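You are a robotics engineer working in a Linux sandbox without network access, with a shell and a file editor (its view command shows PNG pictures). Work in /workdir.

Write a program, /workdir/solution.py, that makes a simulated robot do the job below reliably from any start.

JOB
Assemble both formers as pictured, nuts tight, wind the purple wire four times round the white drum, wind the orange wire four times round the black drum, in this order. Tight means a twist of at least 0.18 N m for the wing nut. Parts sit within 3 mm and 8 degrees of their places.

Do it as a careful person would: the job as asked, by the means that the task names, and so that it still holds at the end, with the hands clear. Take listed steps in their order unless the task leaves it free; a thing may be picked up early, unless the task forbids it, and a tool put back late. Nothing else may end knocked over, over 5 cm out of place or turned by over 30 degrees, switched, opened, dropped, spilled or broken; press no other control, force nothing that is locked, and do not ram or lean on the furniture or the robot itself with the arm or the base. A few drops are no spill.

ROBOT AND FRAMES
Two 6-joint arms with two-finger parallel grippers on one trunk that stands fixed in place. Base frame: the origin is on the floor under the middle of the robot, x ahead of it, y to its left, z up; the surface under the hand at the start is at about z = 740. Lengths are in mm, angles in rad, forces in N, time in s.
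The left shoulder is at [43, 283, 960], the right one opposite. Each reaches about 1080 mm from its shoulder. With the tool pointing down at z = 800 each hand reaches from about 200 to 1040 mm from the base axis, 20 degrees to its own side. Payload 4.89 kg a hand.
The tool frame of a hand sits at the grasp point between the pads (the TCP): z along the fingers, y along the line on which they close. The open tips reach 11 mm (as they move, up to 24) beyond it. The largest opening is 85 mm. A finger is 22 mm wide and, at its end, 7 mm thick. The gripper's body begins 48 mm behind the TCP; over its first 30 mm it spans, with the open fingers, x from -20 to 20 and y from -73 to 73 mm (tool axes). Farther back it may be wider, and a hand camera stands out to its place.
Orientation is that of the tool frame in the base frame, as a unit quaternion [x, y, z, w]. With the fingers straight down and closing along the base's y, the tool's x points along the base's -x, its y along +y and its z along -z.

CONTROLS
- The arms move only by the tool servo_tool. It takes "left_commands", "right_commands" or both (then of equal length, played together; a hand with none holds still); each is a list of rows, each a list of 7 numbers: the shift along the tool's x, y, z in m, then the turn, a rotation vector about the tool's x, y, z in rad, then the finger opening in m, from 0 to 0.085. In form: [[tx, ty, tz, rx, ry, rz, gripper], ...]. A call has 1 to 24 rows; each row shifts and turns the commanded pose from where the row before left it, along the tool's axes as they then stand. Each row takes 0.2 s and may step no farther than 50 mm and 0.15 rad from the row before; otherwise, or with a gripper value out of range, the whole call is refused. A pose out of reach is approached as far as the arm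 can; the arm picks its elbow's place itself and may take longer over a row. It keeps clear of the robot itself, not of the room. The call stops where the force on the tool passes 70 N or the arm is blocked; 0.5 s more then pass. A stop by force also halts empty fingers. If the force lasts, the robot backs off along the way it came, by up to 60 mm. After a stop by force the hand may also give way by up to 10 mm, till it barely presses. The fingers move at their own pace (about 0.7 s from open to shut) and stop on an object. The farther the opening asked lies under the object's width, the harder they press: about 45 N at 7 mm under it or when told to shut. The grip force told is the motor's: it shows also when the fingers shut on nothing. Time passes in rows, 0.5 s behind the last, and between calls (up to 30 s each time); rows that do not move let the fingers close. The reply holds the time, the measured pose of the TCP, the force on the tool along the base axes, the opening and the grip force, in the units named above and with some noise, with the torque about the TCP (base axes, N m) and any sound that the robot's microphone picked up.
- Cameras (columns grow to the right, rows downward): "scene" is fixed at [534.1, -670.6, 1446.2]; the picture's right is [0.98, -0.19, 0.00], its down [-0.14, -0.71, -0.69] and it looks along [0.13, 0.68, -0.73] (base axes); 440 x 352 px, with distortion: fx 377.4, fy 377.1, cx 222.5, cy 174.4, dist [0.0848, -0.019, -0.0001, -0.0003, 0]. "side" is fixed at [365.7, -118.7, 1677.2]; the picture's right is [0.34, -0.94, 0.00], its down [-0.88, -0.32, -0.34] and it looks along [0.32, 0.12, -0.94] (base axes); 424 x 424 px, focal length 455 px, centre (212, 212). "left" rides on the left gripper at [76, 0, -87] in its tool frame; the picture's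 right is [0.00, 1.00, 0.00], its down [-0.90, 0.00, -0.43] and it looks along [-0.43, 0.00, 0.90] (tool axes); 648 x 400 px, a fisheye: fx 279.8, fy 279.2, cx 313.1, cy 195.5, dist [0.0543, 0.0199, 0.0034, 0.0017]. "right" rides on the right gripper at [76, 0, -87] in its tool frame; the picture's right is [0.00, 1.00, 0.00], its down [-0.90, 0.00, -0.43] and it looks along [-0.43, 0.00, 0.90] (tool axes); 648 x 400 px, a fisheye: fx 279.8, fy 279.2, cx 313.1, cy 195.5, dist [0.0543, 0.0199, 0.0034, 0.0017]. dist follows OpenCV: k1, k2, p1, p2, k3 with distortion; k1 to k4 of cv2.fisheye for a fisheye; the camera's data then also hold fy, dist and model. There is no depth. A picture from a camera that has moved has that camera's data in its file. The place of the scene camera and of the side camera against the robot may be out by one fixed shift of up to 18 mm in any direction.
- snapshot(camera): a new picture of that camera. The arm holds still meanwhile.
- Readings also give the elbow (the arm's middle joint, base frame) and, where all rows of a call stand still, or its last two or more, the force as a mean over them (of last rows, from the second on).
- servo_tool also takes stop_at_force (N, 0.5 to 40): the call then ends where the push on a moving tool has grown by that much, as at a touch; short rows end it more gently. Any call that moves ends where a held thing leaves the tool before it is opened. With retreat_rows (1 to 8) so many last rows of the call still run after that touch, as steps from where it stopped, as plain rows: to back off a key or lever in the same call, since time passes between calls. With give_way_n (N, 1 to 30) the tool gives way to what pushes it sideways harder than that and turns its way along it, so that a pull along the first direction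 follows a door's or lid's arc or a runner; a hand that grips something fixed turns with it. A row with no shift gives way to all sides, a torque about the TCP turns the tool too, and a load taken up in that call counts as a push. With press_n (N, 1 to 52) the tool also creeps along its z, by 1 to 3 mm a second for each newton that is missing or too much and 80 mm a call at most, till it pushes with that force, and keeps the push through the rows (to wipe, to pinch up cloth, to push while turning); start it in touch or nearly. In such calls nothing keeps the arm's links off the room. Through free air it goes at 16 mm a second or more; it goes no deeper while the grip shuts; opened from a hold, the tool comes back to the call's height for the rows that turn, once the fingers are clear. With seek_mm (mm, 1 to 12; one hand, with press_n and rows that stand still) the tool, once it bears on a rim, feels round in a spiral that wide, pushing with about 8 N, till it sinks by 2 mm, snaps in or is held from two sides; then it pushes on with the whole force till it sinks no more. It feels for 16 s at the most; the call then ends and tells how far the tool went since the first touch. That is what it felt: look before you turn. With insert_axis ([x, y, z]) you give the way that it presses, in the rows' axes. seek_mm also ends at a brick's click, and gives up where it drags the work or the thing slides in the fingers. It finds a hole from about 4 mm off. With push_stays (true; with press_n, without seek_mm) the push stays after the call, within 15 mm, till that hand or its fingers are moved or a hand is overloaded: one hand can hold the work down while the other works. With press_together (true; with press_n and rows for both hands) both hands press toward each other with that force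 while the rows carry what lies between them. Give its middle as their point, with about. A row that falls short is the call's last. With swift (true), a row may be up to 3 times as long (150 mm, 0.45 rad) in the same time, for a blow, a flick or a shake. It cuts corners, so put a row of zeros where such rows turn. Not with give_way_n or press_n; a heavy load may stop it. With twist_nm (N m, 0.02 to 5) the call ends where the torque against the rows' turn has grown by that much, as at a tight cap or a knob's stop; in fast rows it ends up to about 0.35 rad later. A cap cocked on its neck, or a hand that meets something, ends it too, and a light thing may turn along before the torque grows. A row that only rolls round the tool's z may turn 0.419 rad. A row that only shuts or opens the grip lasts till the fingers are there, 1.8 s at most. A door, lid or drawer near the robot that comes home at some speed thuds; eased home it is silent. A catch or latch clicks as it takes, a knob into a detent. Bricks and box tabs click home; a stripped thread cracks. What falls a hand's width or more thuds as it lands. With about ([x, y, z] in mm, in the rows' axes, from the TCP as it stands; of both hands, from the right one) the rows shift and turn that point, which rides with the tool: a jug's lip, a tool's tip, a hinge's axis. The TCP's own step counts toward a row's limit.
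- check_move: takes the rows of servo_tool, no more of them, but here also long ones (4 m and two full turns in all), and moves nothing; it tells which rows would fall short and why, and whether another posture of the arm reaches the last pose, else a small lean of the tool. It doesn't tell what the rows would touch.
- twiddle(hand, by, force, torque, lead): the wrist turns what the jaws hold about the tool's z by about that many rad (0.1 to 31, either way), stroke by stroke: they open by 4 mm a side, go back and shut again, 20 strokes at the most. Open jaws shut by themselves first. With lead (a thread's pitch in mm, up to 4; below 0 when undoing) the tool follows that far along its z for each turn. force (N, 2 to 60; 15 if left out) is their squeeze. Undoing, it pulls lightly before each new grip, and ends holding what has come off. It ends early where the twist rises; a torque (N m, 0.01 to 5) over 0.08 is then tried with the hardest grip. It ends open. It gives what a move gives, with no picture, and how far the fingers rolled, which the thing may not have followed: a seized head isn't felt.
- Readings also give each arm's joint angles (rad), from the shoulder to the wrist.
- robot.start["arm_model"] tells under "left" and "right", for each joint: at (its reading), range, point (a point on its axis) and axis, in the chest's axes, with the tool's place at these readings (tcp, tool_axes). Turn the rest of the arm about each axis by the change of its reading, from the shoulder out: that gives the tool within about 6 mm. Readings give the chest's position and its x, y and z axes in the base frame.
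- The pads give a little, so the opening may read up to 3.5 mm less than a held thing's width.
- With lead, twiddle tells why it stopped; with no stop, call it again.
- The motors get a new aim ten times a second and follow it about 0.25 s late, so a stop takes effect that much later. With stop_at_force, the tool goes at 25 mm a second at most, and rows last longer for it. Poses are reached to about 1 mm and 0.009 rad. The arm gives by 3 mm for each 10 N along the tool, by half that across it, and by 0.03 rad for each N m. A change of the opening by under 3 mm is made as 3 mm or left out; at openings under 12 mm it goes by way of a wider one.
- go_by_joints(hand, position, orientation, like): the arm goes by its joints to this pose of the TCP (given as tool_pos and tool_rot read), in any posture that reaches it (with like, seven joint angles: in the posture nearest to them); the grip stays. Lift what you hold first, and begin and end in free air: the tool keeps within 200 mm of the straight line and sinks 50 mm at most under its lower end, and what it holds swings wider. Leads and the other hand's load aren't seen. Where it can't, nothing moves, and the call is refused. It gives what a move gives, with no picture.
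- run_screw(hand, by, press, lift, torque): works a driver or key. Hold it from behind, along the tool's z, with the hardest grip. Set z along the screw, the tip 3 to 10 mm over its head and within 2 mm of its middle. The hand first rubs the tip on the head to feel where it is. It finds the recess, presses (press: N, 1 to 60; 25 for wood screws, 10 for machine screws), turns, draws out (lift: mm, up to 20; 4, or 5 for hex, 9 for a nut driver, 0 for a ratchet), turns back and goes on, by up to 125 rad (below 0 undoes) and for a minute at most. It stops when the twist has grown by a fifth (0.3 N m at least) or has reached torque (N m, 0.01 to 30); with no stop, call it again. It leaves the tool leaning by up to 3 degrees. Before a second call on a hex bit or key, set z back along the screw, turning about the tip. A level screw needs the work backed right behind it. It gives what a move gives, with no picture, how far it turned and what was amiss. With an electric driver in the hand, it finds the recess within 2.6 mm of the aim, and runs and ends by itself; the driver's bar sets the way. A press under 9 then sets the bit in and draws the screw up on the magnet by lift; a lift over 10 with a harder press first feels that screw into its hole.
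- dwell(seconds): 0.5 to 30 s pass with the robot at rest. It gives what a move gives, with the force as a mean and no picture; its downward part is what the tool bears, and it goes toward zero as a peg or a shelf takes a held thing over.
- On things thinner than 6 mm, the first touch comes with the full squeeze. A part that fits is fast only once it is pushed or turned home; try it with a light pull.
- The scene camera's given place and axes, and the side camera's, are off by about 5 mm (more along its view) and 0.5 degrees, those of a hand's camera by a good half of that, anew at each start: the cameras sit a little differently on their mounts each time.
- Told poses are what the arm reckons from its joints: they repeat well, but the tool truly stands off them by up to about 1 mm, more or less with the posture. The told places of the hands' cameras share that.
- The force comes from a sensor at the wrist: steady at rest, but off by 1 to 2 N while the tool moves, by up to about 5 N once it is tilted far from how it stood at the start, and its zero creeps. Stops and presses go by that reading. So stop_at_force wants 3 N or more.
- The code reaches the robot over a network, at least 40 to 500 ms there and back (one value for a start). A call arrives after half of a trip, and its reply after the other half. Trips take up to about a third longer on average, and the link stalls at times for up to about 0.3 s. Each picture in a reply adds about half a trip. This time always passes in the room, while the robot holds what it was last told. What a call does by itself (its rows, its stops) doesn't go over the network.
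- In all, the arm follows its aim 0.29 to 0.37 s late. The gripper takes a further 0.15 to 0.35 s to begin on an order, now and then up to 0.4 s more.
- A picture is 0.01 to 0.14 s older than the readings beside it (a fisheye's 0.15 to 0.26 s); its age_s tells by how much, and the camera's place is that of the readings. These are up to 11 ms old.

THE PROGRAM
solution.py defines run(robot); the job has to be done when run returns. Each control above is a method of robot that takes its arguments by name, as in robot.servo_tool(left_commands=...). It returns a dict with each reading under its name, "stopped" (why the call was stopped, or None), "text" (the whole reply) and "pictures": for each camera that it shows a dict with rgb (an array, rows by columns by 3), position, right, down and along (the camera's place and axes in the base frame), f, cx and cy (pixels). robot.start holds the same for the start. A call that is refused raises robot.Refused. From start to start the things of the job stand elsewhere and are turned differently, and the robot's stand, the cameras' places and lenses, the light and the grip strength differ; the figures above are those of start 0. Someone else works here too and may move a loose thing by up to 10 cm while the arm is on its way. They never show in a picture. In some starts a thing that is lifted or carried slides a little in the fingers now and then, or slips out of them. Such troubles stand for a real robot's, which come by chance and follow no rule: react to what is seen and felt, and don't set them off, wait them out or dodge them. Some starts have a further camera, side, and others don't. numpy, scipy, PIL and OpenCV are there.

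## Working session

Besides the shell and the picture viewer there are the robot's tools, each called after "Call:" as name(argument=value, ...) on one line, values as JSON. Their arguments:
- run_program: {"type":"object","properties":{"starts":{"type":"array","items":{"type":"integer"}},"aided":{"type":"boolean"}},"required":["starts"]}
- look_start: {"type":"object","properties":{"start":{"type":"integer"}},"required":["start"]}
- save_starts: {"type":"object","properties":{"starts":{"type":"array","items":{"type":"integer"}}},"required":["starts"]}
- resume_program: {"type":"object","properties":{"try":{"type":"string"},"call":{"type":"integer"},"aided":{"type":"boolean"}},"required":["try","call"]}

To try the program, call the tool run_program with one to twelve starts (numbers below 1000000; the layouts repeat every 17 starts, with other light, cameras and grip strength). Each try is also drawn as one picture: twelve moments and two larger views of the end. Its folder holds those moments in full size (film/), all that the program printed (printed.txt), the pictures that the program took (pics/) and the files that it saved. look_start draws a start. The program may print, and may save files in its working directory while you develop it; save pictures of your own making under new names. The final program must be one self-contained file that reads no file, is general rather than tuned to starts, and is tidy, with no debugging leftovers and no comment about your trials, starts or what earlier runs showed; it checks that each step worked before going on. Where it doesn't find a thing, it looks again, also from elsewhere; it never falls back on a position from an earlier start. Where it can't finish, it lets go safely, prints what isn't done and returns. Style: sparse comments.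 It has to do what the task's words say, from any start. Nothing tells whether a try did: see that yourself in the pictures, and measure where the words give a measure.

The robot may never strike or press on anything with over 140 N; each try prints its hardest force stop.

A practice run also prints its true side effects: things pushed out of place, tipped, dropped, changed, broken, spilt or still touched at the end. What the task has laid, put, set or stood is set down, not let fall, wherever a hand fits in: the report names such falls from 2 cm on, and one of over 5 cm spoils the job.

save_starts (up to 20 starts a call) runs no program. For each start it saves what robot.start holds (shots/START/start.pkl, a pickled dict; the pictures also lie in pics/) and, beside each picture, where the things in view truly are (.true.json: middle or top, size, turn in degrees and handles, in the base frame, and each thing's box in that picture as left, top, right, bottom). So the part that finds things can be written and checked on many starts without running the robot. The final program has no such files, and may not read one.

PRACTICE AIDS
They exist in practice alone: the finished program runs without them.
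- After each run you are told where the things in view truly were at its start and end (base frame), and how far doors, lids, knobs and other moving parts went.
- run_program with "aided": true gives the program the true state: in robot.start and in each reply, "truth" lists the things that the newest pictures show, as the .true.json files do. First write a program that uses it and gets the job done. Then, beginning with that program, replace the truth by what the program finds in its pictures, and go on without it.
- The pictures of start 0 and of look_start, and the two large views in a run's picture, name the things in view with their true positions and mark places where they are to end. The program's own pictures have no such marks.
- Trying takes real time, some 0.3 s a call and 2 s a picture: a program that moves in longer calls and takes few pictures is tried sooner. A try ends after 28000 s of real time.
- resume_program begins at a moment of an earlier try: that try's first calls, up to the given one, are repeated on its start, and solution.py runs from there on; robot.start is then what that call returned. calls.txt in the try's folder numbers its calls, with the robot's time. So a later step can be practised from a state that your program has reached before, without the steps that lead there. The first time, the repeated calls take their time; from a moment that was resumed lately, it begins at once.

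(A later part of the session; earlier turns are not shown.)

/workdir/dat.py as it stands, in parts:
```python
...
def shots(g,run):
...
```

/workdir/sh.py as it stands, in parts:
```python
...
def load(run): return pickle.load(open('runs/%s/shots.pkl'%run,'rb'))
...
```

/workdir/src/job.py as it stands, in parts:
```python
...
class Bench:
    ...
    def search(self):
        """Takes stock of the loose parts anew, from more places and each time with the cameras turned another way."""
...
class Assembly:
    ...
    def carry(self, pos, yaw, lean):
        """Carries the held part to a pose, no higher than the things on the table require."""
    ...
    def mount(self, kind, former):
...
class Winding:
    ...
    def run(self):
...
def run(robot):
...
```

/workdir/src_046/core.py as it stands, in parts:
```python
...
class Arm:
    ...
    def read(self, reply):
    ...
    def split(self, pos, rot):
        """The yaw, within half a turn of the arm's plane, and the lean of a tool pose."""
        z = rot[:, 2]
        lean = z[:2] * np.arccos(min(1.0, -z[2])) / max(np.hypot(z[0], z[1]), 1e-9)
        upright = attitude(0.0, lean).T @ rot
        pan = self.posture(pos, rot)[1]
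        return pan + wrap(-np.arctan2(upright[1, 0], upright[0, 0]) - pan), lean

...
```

```bash
cd /workdir && sed -n 510,805p src/job.py
```

```text
        self.regrip(arm, pose[:2], pose[2], yaw)
        self.screw(arm, post, pose[2] - post[2])

    def on_post(self, arm, kind, former):
        """The pose in which a picture from above shows the part on the post, or None."""
        bench = self.bench
        post, yaw = bench.post(former, bench.plates[arm]), bench.plates[arm][3]
        for turn in (0.0, 1.2 * np.sign(arm.pan(post) - arm.yaw)):
            bench.bring(arm, at(post, bench.floor), arm.yaw + turn, (0, 0), min(kind.opening + 18, 85.0))
            view, fits = arm.look(), []
            for height in (kind.seat, NUT_START if kind is NUT else SHOULDER):
                pose = np.array([*post + height * UP, yaw, 0, 0])
                if kind is NUT:
                    pose[3] = wing_yaw([view], pose)
                shift, tilt = (3, 0.1) if height > kind.seat and kind is not NUT else (1, 0)
                seen, share = refine([view], kind, pose, (1.5 + shift, 1.5, 1), (shift, shift, 3, 0.1, tilt, tilt))
                fits.append((share * (np.abs(seen - pose)[:3].max() < 4.5), seen))
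            share, seen = max(fits, key=lambda item: item[0])
            if share > 0.42:
                return seen
        return None

    def fetch(self, kind, former):
        """Takes a part in a grasp that serves to mount it, by way of the plate if need be."""
        for _ in range(5):
            if self.take(self.choose(kind, former), former).direct:
                return
            self.set_down(self.bench.hands(former)[0])
        raise Trouble('the %s could not be taken the right way' % kind.name)

    def mount(self, kind, former):
        bench, arm, seen = self.bench, None, None
        for _ in range(14):
            try:
                if seen is None:
                    self.fetch(kind, former)
                    self.put_on(former)
                else:
                    self.resume_screwing(arm, former, seen)
                finished = True
            except Trouble as trouble:
                print('Trying again:', trouble)
                finished = False
                self.recover(former)
            arm = next((arm for arm in bench.arms if np.linalg.norm((arm.pos - bench.post(former))[:2]) < 30), None)
            seen = arm and self.on_post(arm, kind, former)
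            if seen is not None and seen[2] < bench.table + kind.seat + 4.5 and (finished or kind is not NUT):
                former.mounted.append(kind)
                return
            if seen is not None and kind is not NUT:
                bench.parts.append(Part(kind, seen))
                seen = None
        raise Trouble('the %s could not be put on the %s former' % (kind.name, former.name))

    def recover(self, former):
        """Leaves both hands empty and above the things."""
        for arm in self.bench.arms:
            arm.rest()
            arm.rise(self.bench.floor)
        if self.holding():
            try:
                self.set_down(self.bench.hands(former)[0])
            except Trouble as trouble:
                print('Trying again:', trouble)
        if self.holding():
            self.hold.arm.lower(self.bench.table)
            self.let_go(min(self.hold.arm.gap + 14, 85.0))
            self.bench.parts.clear()
        if self.hold is not None or len(self.tried) > 1:
            self.bench.parts.clear()
        self.hold = None

    def holding(self):
        return self.hold is not None and self.hold.arm.gap > self.hold.arm.opening + 2.5


class Winding:
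    """Winds one wire. The far hand lifts it and offers its end to the near hand, which carries the end round."""

    def __init__(self, bench, former):
        self.bench, self.former = bench, former
        self.winder, self.helper = bench.hands(former)
        self.side = self.winder.side
        self.post = bench.post(former, bench.plates[self.winder])
        self.meeting, self.offer_yaw = self.post + (-153, -60 * self.side, 100), -rad(68) * self.side
        self.turn, self.snags, self.lean = 0.0, [], np.zeros(2)

    def pinch_pose(self, arm, line, back):
        way = line[back // 2 + 6] - line[back // 2 - 6]
        pan = arm.pan(line[back // 2])
        return at(line[back // 2], self.bench.table + 28), pan + wrap(np.arctan2(way[1], way[0]) - pan)

    def line_near(self, view, centre, half):
        """The wire from that end, of those free to be taken, which is nearest to the centre."""
        lines = wire_ends(view, self.former.colour, plan(centre, half, 1.0, self.bench.table + 1))
        lines = [line for line in lines if self.bench.clearance(line[:1]) > 5
                 and self.bench.room(*self.pinch_pose(self.winder, line, STUB), (0, 0), 14.0) > 3]
        return min(lines, key=lambda line: np.linalg.norm((line[0] - centre)[:2]), default=None)

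    def find_end(self):
        for x, y, distance in ((-60, 80, 380), (-130, 0, 300), (0, 200, 400)):
            for view in self.bench.looks(self.winder, [(self.post[:2] + (x, y * self.side), distance, 0.0)]):
                line = self.line_near(view, self.post + (-130, 0, 0), (260, 400))
                if line is not None:
                    return line
        raise Trouble('no end of the %s wire was found' % self.former.wire)

    def pinch(self, arm, line, back):
        """Takes the wire off the table, that far back from its end."""
        bench = self.bench
        for _ in range(3):
            pos, yaw = self.pinch_pose(arm, line, back)
            bench.bring(arm, arm.near(at(pos, bench.table + 120), yaw, (0, 0)), yaw, (0, 0), 85.0)
            before, line = line, self.line_near(arm.look(), line[0], (170, 170))
            if line is None or len(line) < back // 2 + 7:
                raise Trouble('the end of the %s wire is not where it was' % self.former.wire)
            if np.linalg.norm(line[0] - before[0]) < 10:
                break
        else:
            raise Trouble('the end of the %s wire was not seen twice in one place' % self.former.wire)
        pos, yaw = self.pinch_pose(arm, line, back)
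        if bench.room(pos, yaw, (0, 0), 14.0) < 3:
            raise Trouble('there is no room to take the %s wire' % self.former.wire)
        arm.move(arm.near(at(pos, bench.table + 120), yaw, (0, 0)), yaw, (0, 0), 14.0)
        if not arm.follow([(pos + 14 * UP, yaw, (0, 0))], 6.0, stop_at_force=6):
            raise Trouble('the fingers met something on their way to the %s wire' % self.former.wire)
        arm.move(pos + 14 * UP, yaw, (0, 0), within=1.0)
        if not arm.lower(pos[2] + 2) or arm.lower(pos[2] - 9, force=3.0, step=1.0):
            raise Trouble('the table was not felt where the wire lies')
        arm.follow([(arm.pos - 1.5 * UP, arm.yaw, arm.lean)])
        arm.grip(0.0)

    def draw_closer(self, line):
        """The near hand drags the end to where the far hand reaches it."""
        arm = self.winder
        self.pinch(arm, line, 2 * STUB)
        shift = -50 * heading(arm.yaw)
        arm.follow([(arm.pos + 2 * UP, arm.yaw, arm.lean), (arm.pos + 2 * UP + shift, arm.yaw, arm.lean)], 10.0)
        arm.grip(20.0)

    def end_in_reach(self):
        for _ in range(4):
            line = self.find_end()
            if self.helper.reaches(*self.pinch_pose(self.helper, line, STUB)):
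                return line
            if len(line) > STUB + 7:
                self.draw_closer(line)
        raise Trouble('the end of the %s wire is out of reach' % self.former.wire)

    def offer(self, line):
        arm, yaw = self.helper, self.offer_yaw
        self.pinch(arm, line, STUB)
        goal = self.meeting + 23 * UP
        halfway = (arm.pos + goal) / 2, (2 * arm.yaw + yaw) / 3, (0, 0)
        if not arm.follow([halfway, (goal, yaw, (0, 0))], 20.0):
            raise Trouble('the %s hand was stopped: %s' % (arm.name, arm.stopped))
        arm.move(goal, yaw, (0, 0), within=1.5)
        if not shows_wire(arm.look(), self.former.colour, self.meeting - 24 * heading(yaw), 10):
            raise Trouble('the end of the %s wire does not stick out of the fingers' % self.former.wire)

    def take_over(self):
        """The near hand takes the offered end deep between its pads. A tug on the far hand shows that it has it."""
        winder, helper, yaw = self.winder, self.helper, self.offer_yaw
        way, lean = heading(yaw), rad(62) * heading(yaw)[:2]
        winder.move(self.meeting - 210 * way + 80 * UP, yaw, 0.8 * lean, 30.0, within=10.0)
        winder.move(self.meeting - 100 * way + 10 * UP, yaw, lean)
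        for height in (4, -8, 16, -20):
            winder.move(self.meeting - 42 * way + height * UP, yaw, lean, within=1.5)
            winder.grip(0.0)
            helper.rest()
            slack = helper.force
            winder.move(winder.pos - 4 * way)
            helper.rest()
            if (slack - helper.force) @ way > 1.5:
                helper.grip(25.0)
                helper.move(helper.pos + 80 * UP)
                return self.bench.park(helper)
            winder.grip(30.0)
        winder.move(self.meeting - 210 * way + 80 * UP, yaw, 0.8 * lean, within=10.0)
        helper.lower(self.bench.table + 30)
        raise Trouble('the end of the %s wire was not caught' % self.former.wire)

    def orbit(self, turn):
        """The hand's pose. It leads the wire upwards so that the turns lie apart, and rolls along in the last one."""
        last = self.former.turns
        radius = np.interp(turn, [0, 0.3, last - 0.4, last], [104, 92, 92, 80])
        height = np.interp(turn, [0, 0.9, last], [58, 76, 80])
        yaw = self.winder.pan(self.post) + self.side * max(-2.7, 2.7 + 2 * PI * (turn - last))
        return self.post + radius * heading(PI + 2 * PI * turn * self.side) + height * UP, yaw, self.lean

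    def advance(self, by, rows):
        """Carries the end on by a part of a turn, or back; False if the wire pulls too hard."""
        arm = self.winder
        poses = [self.orbit(turn) for turn in self.turn + np.linspace(0, by, rows + 1)]
        poses[0][0][2] = arm.pos[2]
        if not arm.play(arm.rows_through(poses, 42.0)):
            raise Trouble('the %s hand was stopped: %s' % (arm.name, arm.stopped))
        self.turn += by
        return np.linalg.norm(arm.force) < 18

    def wind_to(self, goal):
        """The turns on the drum slide as the wire is drawn in. Where they bind, easing off frees them."""
        while self.turn < goal - 1e-6:
            by, rows = (0.5, 16) if self.turn < 1.5 else (1 / 16, 8 if self.snags else 4)
            if not self.advance(min(by, goal - self.turn), rows):
                self.snags.append(self.turn)
                if sum(turn > self.turn - 0.03 for turn in self.snags) > 12:
                    raise Trouble('the %s wire does not slide round the drum' % self.former.wire)
                self.advance(-(2 + (len(self.snags) - 1) % 3) / 16, 6)

    def check_lead(self):
        arm = self.winder
        view = arm.look()
        if np.linalg.norm(arm.force) < 4 and not shows_wire(view, self.former.colour, arm.pos + 27 * arm.rot[:, 2], 35):
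            raise Trouble('the %s wire is not in the fingers' % self.former.wire)

    def carry_round(self):
        arm, outward = self.winder, self.winder.outward(self.post)
        leans = [tilt * outward for tilt in np.arange(0, 0.4, 0.04)]
        far = self.post + at(96 * outward, 80)
        self.lean = next((lean for lean in leans if arm.reaches(far, arm.pan(far), lean)), leans[-1])
        self.turn = 0.06
        start = self.orbit(self.turn)
        arm.follow([(self.post + (-123, -50 * self.side, 110), arm.yaw, self.lean), start], 30.0)
        arm.move(*start)
        for goal in (1.08, 2.08, 3.08):
            self.wind_to(goal)
            self.check_lead()
        self.wind_to(self.former.turns)

    def let_go(self):
        """Opens the near hand low down, and lifts it only as the wire comes off the fingers."""
        arm = self.winder
        low = at(arm.pos, self.bench.table + 52)
        high = arm.near(at(low, self.bench.floor + 30), arm.yaw, arm.lean)
        for opening, pull in ((14, 4), (60, 4), (80, 4), (80, 5), (80, 7), (80, 10), (80, 15)):
            arm.move(low)
            arm.grip(opening)
            arm.grip(14.0)
            if arm.follow([(high, arm.yaw, arm.lean)], 5.0, stop_at_force=pull):
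                return
        raise Trouble('the %s wire hangs on the fingers' % self.former.wire)

    def check_coil(self):
        """Checks that the wire still lies round the drum with the hand clear."""
        pan, radius = self.winder.pan(self.post), self.former.drum.width / 2 + 2
        for yaw in (pan, pan - 0.9, pan + 0.9):
            for view in self.bench.looks(self.winder, [(self.post[:2], 260, yaw, 0.5 * heading(yaw)[:2])]):
                if shows_wire(view, self.former.colour, self.post - radius * heading(yaw) + 32 * UP, 16):
                    return
        raise Trouble('the %s wire is not seen on its drum' % self.former.wire)

    def take_up(self):
        for _ in range(5):
            try:
                self.offer(self.end_in_reach())
                return self.take_over()
            except Trouble as trouble:
                print('Trying again:', trouble)
                for arm in self.bench.arms:
                    arm.rest()
                    arm.grip(max(arm.opening, 24.0))
                    arm.rise(self.bench.floor)
        raise Trouble('the %s wire could not be taken up' % self.former.wire)

    def run(self):
        self.take_up()
        try:
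            self.carry_round()
        finally:
            self.let_go()
        self.check_coil()


def run(robot):
    bench = Bench(robot)
    assembly = Assembly(bench)
    steps = [('finding the parts', bench.survey)]
    for kinds in ((WHITE, BLACK), (STAR, STAR), (NUT, NUT)):
        steps += [('the %s of the %s former' % (kind.name, former.name), partial(assembly.mount, kind, former))
                  for kind, former in zip(kinds, bench.formers)]
    steps += [('winding the %s wire' % former.wire, lambda former=former: Winding(bench, former).run())
              for former in bench.formers]
    for index, (name, step) in enumerate(steps):
        try:
            step()
        except (Trouble, robot.Refused) as trouble:
            print('Stopped:', trouble)
            print('Not done:', '; '.join(name for name, _ in steps[index:]))
            break
    endings = [partial(assembly.recover, bench.formers[0])] * assembly.holding()
    for ending in endings + [partial(bench.park, arm) for arm in bench.arms]:
        try:
            ending()
        except (Trouble, robot.Refused) as trouble:
            print('The hands may not be clear:', trouble)
```

```bash
cd /workdir && cat src/dev.py mk.py sh.py t48.py dat.py x110.py; ls runs | tail -20; grep -n "" runs/054_start234/log.txt | sed -n 1,120p | cut -c1-200
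```

```text
# ---- development only ----
import pickle, time, traceback
_run, _shots, _now = run, [], [0.0]
_log = open('log.txt', 'w')
np.set_printoptions(precision=2, suppress=True, linewidth=200)


def _short(v):
    if isinstance(v, (Kind, Former, Arm)):
        return v.name
    if isinstance(v, Part):
        return '%s%s' % (v.kind.name, v.pose[:4])
    if isinstance(v, Grasp):
        return 'G(%s %s yaw %.2f lean %s open %.0f direct %s)' % (v.arm.name, v.pos, v.yaw, v.lean, v.opening, v.direct)
    if isinstance(v, np.ndarray):
        return str(v) if v.size < 8 else 'arr%s%s' % (v.shape, v[0])
    if isinstance(v, (list, tuple)):
        return '[' + ', '.join(_short(x) for x in v[:8]) + ']'
    if isinstance(v, float):
        return '%.2f' % v
    if isinstance(v, View):
        return 'view'
    return str(v)[:60]


_stack = []


def _trace(owner, *names):
    for name in names:
        f = owner[name] if isinstance(owner, dict) else getattr(owner, name, None)
        if f is None:
            continue

        def g(*a, _f=f, _n=name, **k):
            pad = '  ' * len(_stack)
            print('%6.1f %s> %s(%s)' % (_now[0], pad, _n, ', '.join(_short(x) for x in a[0 if isinstance(owner, dict) else 1:])), file=_log, flush=True)
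            _stack.append(_n)
            try:
                r = _f(*a, **k)
            except Exception as e:
                print('%6.1f %s! %s: %r' % (_now[0], pad, _n, e), file=_log, flush=True)
                raise
            finally:
                _stack.pop()
            if r is not None:
                print('%6.1f %s< %s = %s' % (_now[0], pad, _n, _short(r)), file=_log, flush=True)
            return r
        if isinstance(owner, dict):
            owner[name] = g
        else:
            setattr(owner, name, g)


for _c in (Bench, Assembly, Winding):
    _trace(_c, *[n for n, f in vars(_c).items() if callable(f) and not n.startswith('__')
                 and n not in ('post', 'hands', 'ground', 'clearance', 'room', 'park', 'bring', 'grasps', 'wide_aims', 'orbit', 'turn', 'pinch_pose', 'looks', 'advance', 'holding', 'apart', 'from_leaflet')])
_look, _refine = Arm.look, refine


def _looked(arm):
    view = _look(arm)
    view.tag, view.arm, view.time, view.truth = '/'.join(_stack), arm.name, _now[0], _truth[0]
    d = {k: v for k, v in vars(view).items() if k not in ('tone', 'clear')}
    d.update(rgb=view.rgb.astype(np.uint8), table_colour=arm.table_colour, error=arm.camera_error, post=[b.post(f, b.plates[arm]) for b in _benches if arm in b.plates for f in b.formers])
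    _shots.append(d)
    print('%6.1f        picture %d' % (_now[0], len(_shots) - 1), file=_log, flush=True)
    return view


def refine(views, kind, pose, *a, **k):
    r = _refine(views, kind, pose, *a, **k)
    if _stack and _stack[-1] in ('look_in_hand', 'on_post'):
        print('              fit', kind.name, 'from', pose, 'by', r[0] - pose, 'share %.2f' % r[1], file=_log, flush=True)
    return r


Arm.look = _looked
_truth, _benches, _init = [None], [], Bench.__init__


def _made(self, robot):
    _benches.append(self)
    _init(self, robot)


Bench.__init__ = _made


class _Spy:
    def __init__(self, robot):
        self._r, self.start, self.Refused, self._n = robot, robot.start, robot.Refused, 0

    def __getattr__(self, name):
        def call(**k):
            r = getattr(self._r, name)(**k)
            self._n += 1
            _truth[0] = r.get('truth', _truth[0])
            if 'time_s' in r and name != 'snapshot':
                _now[0] = r['time_s']
                hands = [h for h in ('left', 'right') if h + '_commands' in k or k.get('hand') == h] or [_last[0]]
                _last[0] = hands[0]
                for h in hands:
                    opts = {a: b for a, b in k.items() if not a.endswith('commands') and a not in ('insert_axis', 'seconds')}
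                    print('%6.1f          #%d %s %s%s %s -> %s gap %.1f F %s tz %.2f %s %s' % (
                        _now[0], self._n, h[0], name[:5], len(k.get(h + '_commands', ())) or '', opts or '', np.array(r[h + '_tool_pos']), r[h + '_finger_gap'],
                        np.array(r[h + '_force']), r[h + '_ft_torque'][2], (r.get('stopped') or '')[:70], ' '.join(l for l in r['text'].split('\n') if 'reach' in l or 'heard' in l or 'sound' in l)[:260]), file=_log, flush=True)
            return r
        return call


_last = ['left']
_coil = Winding.check_coil


def _coil_seen(self):
    _coil(self)
    _stack.append('top')
    self.bench.looks(self.winder, [(self.post[:2], 260, self.winder.pan(self.post), (0, 0))])
    _stack.pop()


Winding.check_coil = _coil_seen


def _resume(known, done):
    def survey(self):
        for arm in self.arms:
            self.plates[arm], arm.camera_error, arm.table_colour = map(np.array, known[arm.name])
            arm.opening = min(arm.gap, 85.0) if arm.gap > 1 else 0.0
        self.table = np.mean([plate[2] for plate in self.plates.values()])
        self.leaflet = known.get('leaflet', self.plate[:2] + (225, 0))
    mount, count, wind = Assembly.mount, [0], Winding.run

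    def skip(self, kind, former):
        count[0] += 1
        if count[0] > done:
            return mount(self, kind, former)
        former.mounted.append(kind)

    def skip_wind(self):
        count[0] += 1
        if count[0] > done:
            wind(self)
    Bench.survey, Assembly.mount, Winding.run = survey, skip, skip_wind


def run(robot):
    try:
        _run(_Spy(robot))
    except Exception:
        traceback.print_exc()
    print('ended at %.0f s' % _now[0])
    pickle.dump(_shots, open('shots.pkl', 'wb'))
    _log.close()
"""mk.py [final | nowind | RUN DONE]"""
import sys,pickle,numpy as np,subprocess
a=sys.argv[1:]
s=''.join(open('src/%s.py'%n).read() for n in ('core','vision','job'))
if a[:1]!=['final']:
    s+=open('src/dev.py').read()
    if a[:1]==['nowind']: s+='\nWinding.run = lambda self: None\n'
    elif a:
        S=pickle.load(open('runs/%s/shots.pkl'%a[0],'rb')); known={}
        for arm in ('left','right'):
            d=[d for d in S if d['arm']==arm][-1]; p,q=d['post']
            known[arm]=[[*map(float,(p+q)/2),float(np.arctan2(*(p-q)[1::-1])-np.pi/2),0,0],d['error'].tolist(),d['table_colour'].tolist()]
        s+='\n_resume(%r, %s)\n'%(known,a[1])
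        if a[2:]: s+=open(a[2]).read()
open('solution.py','w').write(s); compile(s,'s','exec')
import sys,pickle,numpy as np,cv2
from PIL import Image
def load(run): return pickle.load(open('runs/%s/shots.pkl'%run,'rb'))
if __name__=='__main__':
    run,cols,scale=sys.argv[1],int(sys.argv[2]),float(sys.argv[3]); S=load(run); ims=[]
    for i in map(int,sys.argv[4:]):
        im=cv2.resize(S[i]['rgb'],None,fx=scale,fy=scale,interpolation=cv2.INTER_CUBIC)
        cv2.putText(im,'%d %s %s'%(i,S[i]['arm'][0],S[i]['tag'].split('/')[-1]),(4,18),0,0.6,(255,255,0),1); ims.append(im)
    while len(ims)%cols: ims.append(0*ims[0])
    Image.fromarray(np.vstack([np.hstack(ims[i:i+cols]) for i in range(0,len(ims),cols)])).save('v/a.png')
from dat import *
import sys,os
from PIL import Image
g=source('core','vision','job'); ims=[]
for spec in sys.argv[2:]:
    run,idx=spec.split(':'); run=os.path.basename(glob.glob('runs/'+run+'*')[0]); D=raw(run)
    for i in (map(int,idx.split(',')) if idx[0].isdigit() else [i for i,d in enumerate(D) if d['tag'].endswith(idx.strip('*'))]):
        d=D[i]; v=view(g,D,i); post=v.post[d['arm']=='right']; c=post+[0,0,35]
        z=c-v.place; z/=np.linalg.norm(z); x=np.cross(z,[0,0,1]); x/=np.linalg.norm(x); y=np.cross(z,x)
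        a=np.arange(-55,55,0.25); P=c+a[None,:,None]*x+a[:,None,None]*y
        im=u8(255*(v.sample(P)[0].clip(0)/255)**0.6).copy(); cv2.putText(im,'%s:%d'%(run,i),(4,16),0,0.5,(255,255,0),1); ims.append(im)
n=int(sys.argv[1])
while len(ims)%n: ims.append(0*ims[0])
Image.fromarray(np.vstack([np.hstack(ims[i:i+n]) for i in range(0,len(ims),n)])).save('v/a.png')
import pickle, glob, types, numpy as np, cv2
from geo import save
def source(*names):
    g={"__name__":"__main__"}
    exec(compile(''.join(open('src/%s.py'%n).read() for n in names),'sol','exec'),g); return g
def views(g,f):
    out=[]
    for d in pickle.load(open(f,'rb')):
        arm=types.SimpleNamespace(pos=d['pos'],rot=d['rot'],gap=d['gap'],camera_error=np.zeros(6),table_colour=np.full(3,125.))
        v=g['View'](d['pic'],arm); v.tag=d['tag']; v.arm=d['arm']; v.truth=d.get('truth'); out.append(v)
    return out
def show(v,mask=True):
    im=v.rgb.astype(np.uint8).copy()
    if mask: cv2.drawContours(im,cv2.findContours(v.clear,cv2.RETR_LIST,cv2.CHAIN_APPROX_SIMPLE)[0],-1,(255,0,0),1)
    cv2.putText(im,v.arm[0]+' '+v.tag,(4,16),0,0.6,(255,255,0),1); return im
FS=sorted(glob.glob('runs/02[23]_start*/data.pkl'),key=lambda f:int(f.split('start')[1].split('/')[0]))
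def num(f): return int(f.split('start')[1].split('/')[0])
def grid(c,hx,hy,res,z):
    x=np.arange(-hx,hx,res); y=np.arange(-hy,hy,res)
    P=np.zeros((len(x),len(y),3)); P[...,0]=c[0]-x[:,None]; P[...,1]=c[1]-y[None]; P[...,2]=z; return P
def u8(a): return np.clip(a,0,255).astype(np.uint8)
def target(v):
    name=v.tag[6:]; d=np.array([0,np.sin(0.0),0])
    c=[t for t in v.truth if t['name']==name]
    want=v.centre+[0,-70]
    return min(c,key=lambda t:np.linalg.norm(v.project(np.array(t['centre'],float))-want)) if c else None

def ready(g,f):
    cal=pickle.load(open('cal.pkl','rb')); V=views(g,f)
    for arm in ('left','right'):
        W=[v for v in V if v.arm==arm]; pose,err=cal[num(f),arm]
        c,ok=W[0].sample(g['plan'](pose,(150,330),5,740)); col=np.median(c[ok],0)
        for v in W: v.correct(err); v.balance(col); v.plate=pose
    return V

def shots(g,run):
    out=[]
    for d in pickle.load(open('runs/%s/shots.pkl'%run,'rb')):
        v=g['View'].__new__(g['View']); v.__dict__.update(d); v.rgb=v.rgb.astype(np.float32)
        v.clear=v._clear_of_hand(); v.balance(d['table_colour']); out.append(v)
    for v in out:
        last=[w for w in out if w.arm==v.arm][-1]
        v.correct(last.error); v.balance(last.table_colour); v.post=last.post
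    return out

def raw(run): return pickle.load(open('runs/%s/shots.pkl'%run,'rb'))
def view(g,D,i):
    d=D[i]; last=[w for w in D if w['arm']==d['arm']][-1]
    v=g['View'].__new__(g['View']); v.__dict__.update(d); v.rgb=v.rgb.astype(np.float32)
    v.correct(last['error']); v.clear=v._clear_of_hand(); v.balance(last['table_colour']); v.post=last['post']; return v
Winding.run = lambda self: None
_s = Bench.survey
def _s2(self):
    _s(self); self.leaflet = self.plate[:2] + (220, 99)
Bench.survey = _s2
045_start70
046_start110
046_start111
046_start113
046_start114
046_start117
046_start118
047_start110
048_start114
049_start114
050_start114
051_start114
052_start114
053_start114
054_start201
054_start212
054_start223
054_start234
054_start245
054_start256
1:   0.0 > survey()
2:   0.0   > calibrate(left)
3:   2.1          #1 r servo7  -> [ 430.3 -429.8 1019.7] gap 85.1 F [0.1 0.5 0.3] tz -0.04  
4:   5.1          #2 l servo6  -> [ 670.    81.  1075.4] gap 85.1 F [ 1.2  0.6 -0.1] tz -0.02  
5:   6.2          #3 l dwell  -> [ 670.    81.  1075.5] gap 85.1 F [1.1 0.6 0.5] tz -0.02  
6:   6.2        picture 0
7:  10.2          #5 l servo6  -> [ 834.2  213.4 1005.6] gap 85.1 F [-0.1  1.2  0.1] tz 0.01  
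8:  11.3          #6 l dwell  -> [ 834.3  213.4 1005.6] gap 85.1 F [-0.1  1.   0.1] tz 0.01  
9:  11.3        picture 1
10:  13.5          #8 l servo6  -> [ 623.   185.2 1005.5] gap 85.1 F [ 0.   0.5 -0.2] tz -0.01  
11:  14.7          #9 l dwell  -> [ 623.4  185.  1005.7] gap 85.1 F [-0.2 -0.3 -0.8] tz -0.01  
12:  14.7        picture 2
13:  16.7          #11 l servo4  -> [727.1 144.3 888.5] gap 85.1 F [-0.3  0.3  1.1] tz 0.00  
14:  17.8          #12 l dwell  -> [727.2 144.4 888.7] gap 85.1 F [0.  0.3 0.5] tz 0.00  
15:  17.8        picture 3
16:  21.8          #14 l servo15  -> [661.2  86.2 902.9] gap 85.1 F [2.3 1.  0. ] tz 0.05  
17:  23.0          #15 l dwell  -> [661.3  86.3 902.6] gap 85.1 F [ 1.4  0.4 -0.8] tz 0.04  
18:  23.0        picture 4
19:  26.2          #17 l servo11  -> [676.9 173.  887.6] gap 85.1 F [-1.9 -0.8 -0.8] tz 0.15  
20:  27.4          #18 l dwell  -> [676.9 172.9 887.5] gap 85.1 F [-1.8 -0.5 -0.7] tz 0.13  
21:  27.4        picture 5
22:  31.0          #20 l servo13  -> [750.5 202.5 903.4] gap 85.1 F [-0.3  1.   1.2] tz 0.00  
23:  32.1          #21 l dwell  -> [750.5 202.3 903.1] gap 85.1 F [-0.1  1.5  1.6] tz 0.00  
24:  32.1        picture 6
25:  35.5          #23 l servo11  -> [700.7 148.  890.7] gap 85.1 F [1.7 1.1 0.2] tz 0.03  
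26:  36.7          #24 l dwell  -> [700.7 148.1 890.7] gap 85.1 F [1.7 0.9 0.7] tz 0.02  
27:  36.7        picture 7
28:  36.7   < calibrate = [view, view, view, view, view, view, view, view]
29:  36.7   > calibrate(right)
30:  42.7          #26 l servo17  -> [ 430.7  430.1 1022.1] gap 85.1 F [0.6 0.3 0. ] tz -0.01  
31:  45.7          #27 r servo11  -> [ 671.2  -78.8 1072.6] gap 85.1 F [-0.5 -0.1 -0.3] tz -0.02  
32:  46.8          #28 r dwell  -> [ 671.2  -79.5 1072.4] gap 85.1 F [-0.2 -0.3  0.2] tz -0.01  
33:  46.8        picture 8
34:  49.6          #30 r servo5  -> [ 836.5  -64.8 1006.4] gap 85.1 F [0.1 0.1 0.5] tz -0.04  
35:  50.8          #31 r dwell  -> [ 836.5  -64.9 1005.6] gap 85.1 F [ 0.4  0.1 -0.1] tz -0.02  
36:  50.8        picture 9
37:  53.1          #33 r servo6  -> [ 626.1  -35.8 1006.5] gap 85.1 F [-0.1 -0.3 -0.2] tz 0.00  
38:  54.2          #34 r dwell  -> [ 626.1  -35.7 1006.1] gap 85.1 F [-0.1  0.3 -0.3] tz -0.01  
39:  54.2        picture 10
40:  56.1          #36 r servo4  -> [728.8  10.3 888.4] gap 85.1 F [ 0.  -0.1  0.2] tz 0.01  
41:  57.2          #37 r dwell  -> [728.7  10.2 888.3] gap 85.1 F [0.  0.2 0.1] tz 0.01  
42:  57.2        picture 11
43:  61.3          #39 r servo15  -> [708.2 -73.7 903.7] gap 85.1 F [ 0.1 -0.2 -0.7] tz -0.02  
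44:  62.5          #40 r dwell  -> [707.9 -73.5 903.7] gap 85.1 F [-0.3 -0.2 -1.1] tz -0.03  
45:  62.5        picture 12
46:  65.7          #42 r servo11  -> [670.6   6.  887.1] gap 85.1 F [ 0.  -0.4  1. ] tz 0.00  
47:  66.8          #43 r dwell  -> [670.4   5.9 887.3] gap 85.1 F [0.3 0.  1.3] tz -0.02  
48:  66.8        picture 13
49:  70.5          #45 r servo13  -> [714.4  73.  902.7] gap 85.1 F [0.7 0.1 0.3] tz -0.04  
50:  71.6          #46 r dwell  -> [714.5  72.7 902.9] gap 85.1 F [ 0.7 -0.4  0.7] tz -0.04  
51:  71.6        picture 14
52:  74.8          #48 r servo11  -> [704.   -0.5 891.5] gap 85.1 F [ 0.3  0.2 -0.2] tz -0.01  
53:  76.0          #49 r dwell  -> [703.7  -0.8 891. ] gap 85.1 F [ 0.2  0.2 -0.6] tz -0.02  
54:  76.0        picture 15
55:  76.0   < calibrate = [view, view, view, view, view, view, view, view]
56:  76.0   > scan([view, view, view, view, view, view, view, view], [732.44  74.93], [260, 480], 0.45)
57:  76.0   < scan = [white drum[834.33  25.82 739.56   0.34], black drum[816.33 143.77 739.56   0.35], star[821.03 -89.47 739.56   0.25], star[843.44 283.17 739.56   0.77], nut[587.21  12.01 739.56  
58:  76.0 > mount(white drum, large)
59:  76.0   > fetch(white drum, large)
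60:  76.0     > choose(white drum, large)
61:  76.0     < choose = white drum[834.33  25.82 739.56   0.34]
62:  76.0     > take(white drum[834.33  25.82 739.56   0.34], large)
63:  76.0       > best_grasp(white drum[834.33  25.82 739.56   0.34], large, [left, right])
64:  76.0       < best_grasp = G(left [834.33  25.82 782.53] yaw 0.34 lean [0. 0.] open 72 direct True)
65:  94.8          #51 r servo21  -> [ 429.  -430.3 1018.5] gap 85.1 F [ 0.1 -0.1 -0.1] tz -0.03  
66:  98.4          #52 l servo14  -> [831.8  24.  888.2] gap 85.1 F [ 0.3  0.4 -0.2] tz -0.02  
67:  99.4          #53 l servo1  -> [834.8  26.7 888.7] gap 85.1 F [0.8 0.2 0.8] tz -0.01  
68:  99.4       > look_closely(left, white drum[834.33  25.82 739.56   0.34])
69: 100.5          #54 l dwell  -> [834.7  26.6 888.7] gap 85.1 F [0.2 0.  1. ] tz -0.02  
70: 100.5        picture 16
71: 100.5         > scan([view], [834.33  25.82 739.56   0.34   0.     0.  ], [135, 135], 0.62)
72: 100.5         < scan = [white drum[833.    25.71 739.56   0.34], black drum[816.54 143.85 739.56   0.35], star[820.04 -89.05 739.56   0.25]]
73: 100.5       < look_closely = True
74: 100.5       > best_grasp(white drum[833.    25.71 739.56   0.34], large, [left])
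75: 100.5       < best_grasp = G(left [833.    25.71 782.53] yaw 0.34 lean [0. 0.] open 72 direct True)
76: 104.0          #56 l servo1  -> [832.5  25.8 889.4] gap 72.4 F [-0.1  0.2  0.5] tz -0.03  
77: 109.0          #57 l servo19 {'stop_at_force': 5} -> [832.7  25.3 783.4] gap 72.4 F [ 0.6 -0.1  0.4] tz 0.02  
78: 111.1          #58 l servo1  -> [832.7  25.2 783.6] gap 53.7 F [ 0.8 -0.1  0.4] tz 0.02  
79: 111.1     < take = G(left [833.    25.71 782.53] yaw 0.34 lean [0. 0.] open 72 direct True)
80: 111.1   > put_on(large)
81: 111.1     > best_stand([[702.59 184.93 753.02]], [-0.    1.57  3.14  4.71], 72, 0.00)
82: 111.1     < best_stand = [[702.59 184.93 753.02], -0.00]
83: 111.1     > over_post(large, -0.00)
84: 111.1       > carry([702.14 184.54 873.06], -0.00, [-0.  0.])
85: 114.1          #59 l servo11  -> [701.8 184.8 880.4] gap 53.7 F [ 0.8  0.9 -0.9] tz -0.01  
86: 115.1          #60 l servo1  -> [702.  184.6 872.7] gap 53.7 F [ 0.4  0.7 -0.7] tz -0.02  
87: 115.1       > look_in_hand()
88: 116.2          #61 l dwell  -> [702.  184.6 872.6] gap 53.7 F [ 0.3  0.8 -0.6] tz -0.02  
89: 116.2        picture 17
90:              fit white drum from [702.44 184.87 828.56   0.    -0.     0.  ] by [ 0.09 -0.43  0.   -0.    0.    0.  ] share 0.89
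91:              fit white drum from [702.44 184.87 828.56   0.    -0.     0.  ] by [-0.29 -0.23  0.41 -0.    0.    0.  ] share 0.89
92:              fit white drum from [702.44 184.87 823.56   0.    -0.     0.  ] by [-5.29 -1.52 -1.7  -0.01 -0.02  0.15] share 0.42
93: 116.2       < look_in_hand = view
94: 117.6          #63 l servo1  -> [702.  184.5 873.3] gap 53.7 F [ 0.3  0.4 -0.3] tz -0.02  
95: 117.6     < over_post = [702.55 184.72 739.02]
96: 117.6     > slide_on([702.55 184.72 753.02])
97: 122.7          #64 l servo21 {'stop_at_force': 5.0} -> [702.2 184.4 797.6] gap 53.7 F [-0.1  0.4  1.1] tz 0.00 stopped in row 21 (left hand): the force on the tool changed by as muc 
98: 122.7     < slide_on = True
99: 122.7     > let_go(72)
100: 124.3          #65 l servo1  -> [702.2 184.4 797.7] gap 71.9 F [0.4 0.  0.8] tz 0.00  
101: 125.9          #66 l servo4  -> [701.7 184.6 889.9] gap 71.9 F [ 0.8  0.3 -0.3] tz -0.03  
102: 125.9   > on_post(left, white drum, large)
103: 127.6          #67 l servo1  -> [702.9 185.  889.4] gap 85.1 F [0.8 0.3 0.3] tz -0.01  
104: 128.7          #68 l dwell  -> [702.9 185.  889.4] gap 85.1 F [0.4 0.2 0.1] tz -0.01  
105: 128.7        picture 18
106:              fit white drum from [702.59 184.93 753.02  -0.     0.     0.  ] by [-0.16 -0.3   1.65  0.    0.    0.  ] share 0.91
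107:              fit white drum from [702.59 184.93 807.02  -0.     0.     0.  ] by [-3.77  0.33 -4.61 -0.09  0.01  0.18] share 0.09
108: 128.7   < on_post = [702.43 184.62 754.67   0.     0.     0.  ]
109: 128.7 > mount(black drum, small)
110: 128.7   > fetch(black drum, small)
111: 128.7     > choose(black drum, small)
112: 128.7     < choose = black drum[816.54 143.85 739.56   0.35]
113: 128.7     > take(black drum[816.54 143.85 739.56   0.35], small)
114: 128.7       > best_grasp(black drum[816.54 143.85 739.56   0.35], small, [left, right])
115: 128.7       < best_grasp = G(left [816.54 143.85 783.59] yaw 0.35 lean [0. 0.] open 60 direct True)
116: 131.9          #70 l servo3  -> [816.4 143.1 889. ] gap 85.1 F [ 0.   0.8 -0.3] tz -0.01  
117: 131.9       > look_closely(left, black drum[816.54 143.85 739.56   0.35])
118: 133.1          #71 l dwell  -> [816.3 143.4 889.4] gap 85.1 F [0.  1.  0.1] tz 0.01  
119: 133.1        picture 19
120: 133.1         > scan([view], [816.54 143.85 739.56   0.35   0.     0.  ], [135, 135], 0.62)
```

```bash
cd /workdir && awk '/> mount\(star, small/{f=1} f' runs/054_start234/log.txt | sed -n 1,75p | cut -c1-190; python sh.py 054_start234 2 1.2 26 27; cp v/a.png v/b.png; python - <<'E'
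import pickle
S=pickle.load(open('runs/054_start234/shots.pkl','rb'))
print([(i,d['arm'][0],d['tag'].split('/')[-1]) for i,d in enumerate(S)][24:45])
E
```

```text
 192.2 > mount(star, small)
 192.2   > fetch(star, small)
 192.2     > choose(star, small)
 192.2     < choose = star[820.04 -89.05 739.56   0.25]
 192.2     > take(star[820.04 -89.05 739.56   0.25], small)
 192.2       > best_grasp(star[820.04 -89.05 739.56   0.25], small, [left, right])
 192.2       < best_grasp = G(right [820.04 -89.05 761.83] yaw 0.25 lean [0. 0.] open 68 direct True)
 195.5          #106 l servo10  -> [ 428.4  429.1 1017.4] gap 85.1 F [0.9 0.1 0.7] tz -0.01  
 199.8          #107 r servo13  -> [819.5 -89.3 888.3] gap 85.1 F [-0.1  0.1 -0.4] tz -0.02  
 199.8       > look_closely(right, star[820.04 -89.05 739.56   0.25])
 200.9          #108 r dwell  -> [819.4 -89.1 888. ] gap 85.1 F [ 0.   0.1 -0.5] tz -0.02  
 200.9        picture 25
 200.9         > scan([view], [820.04 -89.05 739.56   0.25   0.     0.  ], [135, 135], 0.62)
 200.9         < scan = [star[821.42 -89.6  739.56   0.25]]
 200.9       < look_closely = True
 200.9       > best_grasp(star[821.42 -89.6  739.56   0.25], small, [right])
 200.9       < best_grasp = G(right [821.42 -89.6  761.83] yaw 0.25 lean [0. 0.] open 68 direct True)
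 204.2          #110 r servo1  -> [821.1 -88.5 888.6] gap 68.4 F [-0.5  0.6  0.1] tz -0.01  
 210.1          #111 r servo22 {'stop_at_force': 5} -> [822.1 -90.5 762.6] gap 68.4 F [-0.1 -0.2  0.5] tz -0.04  
 211.1          #112 r servo1  -> [820.8 -89.9 761.4] gap 68.4 F [ 0.1 -0.4  0.1] tz 0.00  
 213.4          #113 r servo1  -> [820.8 -89.9 761.4] gap 48.8 F [ 0.2 -0.1  0.2] tz 0.00  
 213.4     < take = G(right [821.42 -89.6  761.83] yaw 0.25 lean [0. 0.] open 68 direct True)
 213.4   > put_on(small)
 213.4     > best_stand([[702.28 -35.07 798.02]], [-0.    1.57  3.14  4.71], 68, 0.00)
 213.4     < best_stand = [[702.28 -35.07 798.02], -0.00]
 213.4     > over_post(small, -0.00)
 213.4       > carry([702.93 -35.19 851.94], -0.00, [-0.   -0.01])
 216.2          #114 r servo9  -> [703.  -34.8 857.6] gap 40.5 F [-0.3 -0.2  0.2] tz 0.01 stopped in row 9 (right hand): the held thing left the tool; the comma 
 216.2       ! carry: Trouble('what the right hand held slipped out')
 216.2     ! over_post: Trouble('what the right hand held slipped out')
 216.2   ! put_on: Trouble('what the right hand held slipped out')
 216.2   > recover(small)
 217.4          #115 r dwell  -> [703.  -34.8 857.6] gap 43.1 F [ 0.2 -0.5 -0.1] tz 0.01  
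 218.5          #116 r dwell  -> [703.  -34.8 857.7] gap 43.1 F [-0.6 -0.7  0.1] tz 0.01  
 219.7          #117 r servo2  -> [703.  -35.  889.5] gap 43.1 F [-0.1 -0.5 -0.8] tz -0.03  
 219.7   > on_post(right, star, small)
 221.4          #118 r servo1  -> [703.7 -34.6 889.3] gap 85.1 F [-0.3 -0.3 -0.9] tz -0.02  
 222.5          #119 r dwell  -> [703.7 -34.6 889.3] gap 85.1 F [-0.4 -0.6 -0.4] tz -0.02  
 222.5        picture 26
              fit star from [703.6  -35.06 799.09  -0.     0.     0.  ] by [-1.02 -0.14 -2.62  0.    0.    0.  ] share 0.07
              fit star from [703.6  -35.06 808.09  -0.     0.     0.  ] by [-4.69  0.19  2.51 -0.01 -0.01  0.18] share 0.07
 225.4          #121 r servo9  -> [703.7 -34.8 889.3] gap 85.1 F [-0.5 -0.2 -0.1] tz -0.03  
 226.5          #122 r dwell  -> [703.7 -34.9 889.4] gap 85.1 F [-0.4 -0.2 -0.2] tz -0.02  
 226.5        picture 27
              fit star from [703.6  -35.06 799.09  -0.     0.     0.  ] by [-0.82  0.42  1.12 -0.05  0.    0.  ] share 0.06
              fit star from [703.6  -35.06 808.09  -0.     0.     0.  ] by [-1.65  0.17 -2.39 -0.1  -0.13 -0.02] share 0.09
 226.5   > fetch(star, small)
 226.5     > choose(star, small)
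 226.5       > search()
 229.5          #124 r servo9  -> [ 838.   -65.9 1005.7] gap 85.1 F [-0.7  0.   0. ] tz -0.04  
 230.6          #125 r dwell  -> [ 837.9  -65.9 1005.7] gap 85.1 F [-1.1 -0.4 -0.5] tz -0.04  
 230.6        picture 28
 232.8          #127 r servo6  -> [ 628.8  -34.6 1005.3] gap 85.1 F [-0.1 -0.1 -0.1] tz -0.03  
 234.0          #128 r dwell  -> [ 628.8  -34.5 1005.7] gap 85.1 F [ 0.2 -0.4 -0.2] tz -0.03  
 234.0        picture 29
 236.0          #130 r servo5  -> [ 627.  -224.9 1005.6] gap 85.1 F [-0.3  0.2 -0.1] tz -0.02  
 237.1          #131 r dwell  -> [ 627.  -224.8 1005.7] gap 85.1 F [-0.4  0.5 -0.2] tz -0.02  
 237.1        picture 30
 239.5          #133 r servo6  -> [ 878.7 -225.9 1004.8] gap 85.1 F [-0.6 -0.5 -0.4] tz 0.00  
 240.6          #134 r dwell  -> [ 878.5 -225.7 1005.6] gap 85.1 F [-0.3  0.1 -0.5] tz 0.01  
 240.6        picture 31
 243.4          #136 r servo9  -> [719.7  83.5 947.5] gap 85.1 F [-0.2 -0.5 -0.1] tz -0.03  
 244.6          #137 r dwell  -> [719.8  83.3 947.5] gap 85.1 F [ 0.2 -0.8  0. ] tz -0.01  
 244.6        picture 32
 248.6          #139 r servo15  -> [ 429.3 -430.  1016.8] gap 85.1 F [-0.4  0.1 -0.1] tz -0.03  
 251.6          #140 l servo11  -> [ 836.1  214.7 1004.5] gap 85.1 F [0.1 0.6 0.7] tz -0.01  
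 252.7          #141 l dwell  -> [ 835.9  215.  1005.5] gap 85.1 F [ 0.2  0.1 -0.2] tz -0.02  
 252.7        picture 33
 255.0          #143 l servo6  -> [ 627.3  184.7 1005.6] gap 85.1 F [ 0.4 -0.1  0.5] tz -0.01  
 256.1          #144 l dwell  -> [ 627.7  184.5 1005.4] gap 85.1 F [0.7 0.1 0.3] tz -0.01  
 256.1        picture 34
 258.3          #146 l servo5  -> [ 626.   375.5 1005.7] gap 85.1 F [-0.3 -0.5  0.1] tz 0.00  
 259.4          #147 l dwell  -> [ 626.1  375.2 1005.6] gap 85.1 F [-0.1 -0.6  0.3] tz -0.01  
 259.4        picture 35
 261.6          #149 l servo6  -> [ 876.9  373.6 1006.5] gap 85.1 F [-0.1 -0.5  0. ] tz 0.00  
[(24, 'l', 'on_post'), (25, 'r', 'look_closely'), (26, 'r', 'on_post'), (27, 'r', 'on_post'), (28, 'r', 'search'), (29, 'r', 'search'), (30, 'r', 'search'), (31, 'r', 'search'), (32, 'r', 'search'), (33, 'l', 'search'), (34, 'l', 'search'), (35, 'l', 'search'), (36, 'l', 'search'), (37, 'l', 'search'), (38, 'l', 'search'), (39, 'l', 'search'), (40, 'l', 'search'), (41, 'l', 'search'), (42, 'l', 'search'), (43, 'r', 'search'), (44, 'r', 'search')]
```

View /workdir/v/b.png

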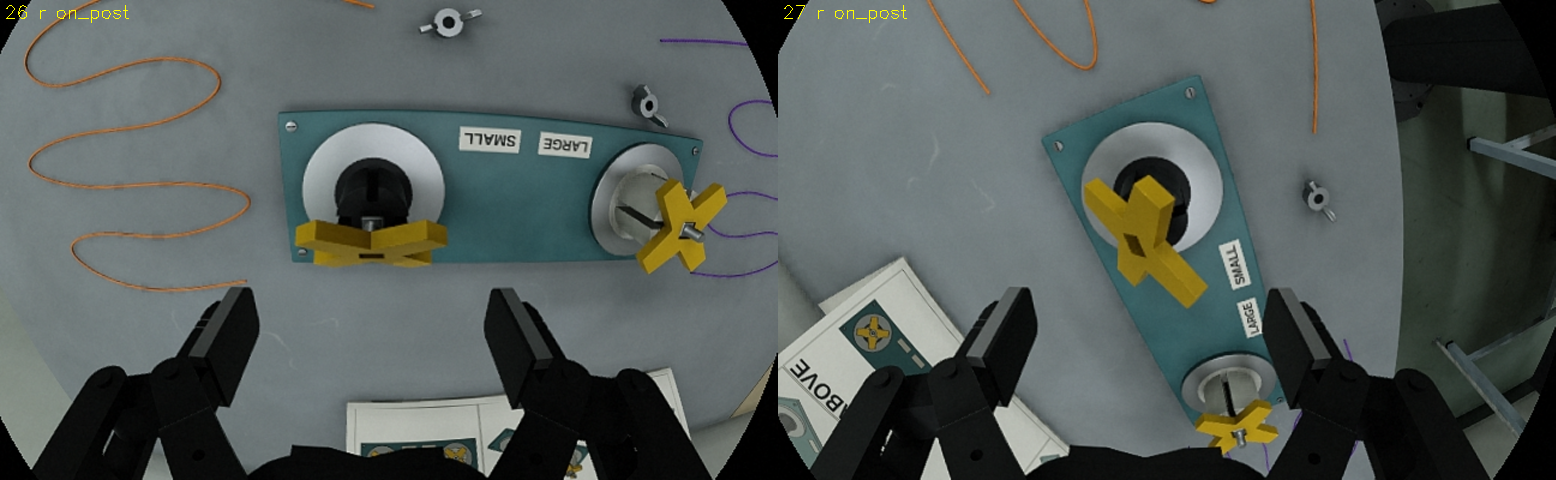

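```bash
cd /workdir && python - <<'E'
import glob,re
seen=set()
for f in sorted(glob.glob('runs/0*/log.txt')):
    L=open(f).read().split('\n'); run=f.split('/')[1]
    for i,l in enumerate(L):
        if 'left the tool' in l and '#' in l:
            m=[x for x in L[:i] if '> mount(' in x]; t=[x for x in L[:i] if '< take' in x]; c=[x for x in L[:i] if '> carry(' in x]
            if not t: continue
            key=(run.split('_')[1],l[:8])
            if key in seen: continue
            seen.add(key)
            p=re.search(r'-> \[(.*?)\]',l).group(1); import numpy as np
            p=np.array(p.split(),float); q=np.array(re.search(r'\[(.*?)\]',t[-1]).group(1).split(),float); g=np.array(re.search(r'\[(.*?)\]',c[-1]).group(1).split(),float) if c else q
            print(run, m[-1].split('mount')[1][:22] if m else '', 'dt %.1f'%(float(l[:6])-float(t[-1][:6])), re.search(r'servo\d+',l).group(0), re.search(r'row \d+',l).group(0) if 'row ' in l else '', 'from %.0f to-go %.0f z %.0f'%(np.linalg.norm((p-q)[:2]),np.linalg.norm((p-g)[:2]),p[2]))
E
grep -n "star" runs/054_start234/printed.txt | head -5; ls runs/054_start234
```

```text
024_start18 (star, large) dt 76.1 servo22 row 12 from 199 to-go 199 z 836
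025_start0 (nut, large) dt 88.6 servo2 row 2 from 170 to-go 170 z 890
025_start18 (nut, large) dt 35.7 servo5 row 4 from 116 to-go 116 z 857
025_start18 (nut, large) dt 98.0 servo21 row 6 from 5 to-go 5 z 862
026_start19 (black drum, small) dt 34.0 servo4 row 4 from 345 to-go 345 z 890
026_start19 (nut, small) dt 166.4 servo5 row 5 from 175 to-go 175 z 884
034_start24 (nut, small) dt 177.3 servo5 row 5 from 58 to-go 58 z 879
034_start25 (star, small) dt 1.4 servo8 row 4 from 45 to-go 45 z 890
034_start25 (nut, small) dt 1.7 servo4 row 4 from 167 to-go 167 z 891
034_start27 (nut, small) dt 35.9 servo5 row 5 from 86 to-go 86 z 879
034_start28 (star, small) dt 7.2 servo1 row 1 from 219 to-go 219 z 856
034_start28 (nut, small) dt 8.4 servo21 row 11 from 115 to-go 115 z 842
034_start29 (white drum, large) dt 37.0 servo4 row 4 from 142 to-go 142 z 890
036_start18 (black drum, small) dt 99.9 servo4 row 4 from 109 to-go 109 z 890
036_start27 (black drum, small) dt 2.6 servo10 row 9 from 355 to-go 355 z 891
036_start27 (black drum, small) dt 94.8 servo5 row 5 from 244 to-go 244 z 890
036_start27 (black drum, small) dt 1.9 servo7 row 6 from 74 to-go 74 z 889
036_start27 (black drum, small) dt 101.6 servo5 row 5 from 5 to-go 5 z 888
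037_start27 (white drum, large) dt 1.8 servo14 row 5 from 76 to-go 366 z 838
040_start35 (white drum, large) dt 2.0 servo10 row 6 from 85 to-go 94 z 844
040_start37 (nut, large) dt 3.5 servo23 row 15 from 97 to-go 66 z 848
040_start39 (nut, large) dt 2.2 servo5 row 5 from 115 to-go 1 z 803
044_start89 (star, small) dt 3.2 servo9 row 9 from 144 to-go 1 z 858
044_start92 (star, small) dt 2.7 servo10 row 10 from 169 to-go 1 z 857
044_start92 (nut, large) dt 1.6 servo17 row 5 from 25 to-go 180 z 862
046_start110 (black drum, small) dt 1.7 servo8 row 5 from 28 to-go 55 z 860
046_start117 (white drum, large) dt 2.6 servo9 row 8 from 153 to-go 41 z 838
046_start117 (white drum, large) dt 2.2 servo12 row 7 from 52 to-go 57 z 880
046_start117 (nut, large) dt 2.4 servo24 row 7 from 41 to-go 167 z 797
046_start117 (nut, large) dt 3.4 servo17 row 13 from 36 to-go 14 z 807
046_start117 (nut, large) dt 1.8 servo19 row 4 from 28 to-go 149 z 796
046_start117 (nut, small) dt 7.7 servo3 row 3 from 218 to-go 1 z 803
046_start117 (nut, small) dt 2.3 servo9 row 7 from 107 to-go 50 z 859
046_start118 (black drum, small) dt 2.0 servo11 row 6 from 120 to-go 99 z 821
047_start110 (star, small) dt 1.6 servo16 row 5 from 107 to-go 232 z 812
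047_start110 (star, small) dt 2.1 servo11 row 8 from 65 to-go 44 z 857
054_start201 (star, large) dt 3.1 servo14 row 11 from 222 to-go 73 z 859
054_start201 (star, small) dt 1.9 servo10 row 6 from 80 to-go 86 z 843
054_start201 (nut, large) dt 1.6 servo15 row 5 from 33 to-go 122 z 797
054_start212 (nut, small) dt 2.2 servo15 row 7 from 44 to-go 66 z 852
054_start212 (nut, small) dt 1.9 servo7 row 6 from 77 to-go 32 z 863
054_start223 (nut, small) dt 219.8 servo1 row 1 from 189 to-go 259 z 844
054_start234 (star, small) dt 2.8 servo9 row 9 from 130 to-go 0 z 858
054_start245 (white drum, large) dt 1.6 servo13 row 5 from 55 to-go 210 z 843
054_start245 (black drum, small) dt 2.2 servo9 row 7 from 87 to-go 48 z 871
2:Trying again: no star was found
3:Trying again: no star was found
4:Trying again: no star was found
5:Trying again: no star was found
6:Trying again: no star was found
calls.txt
film
film.png
log.txt
pics
printed.txt
shots.pkl
solution.py
```

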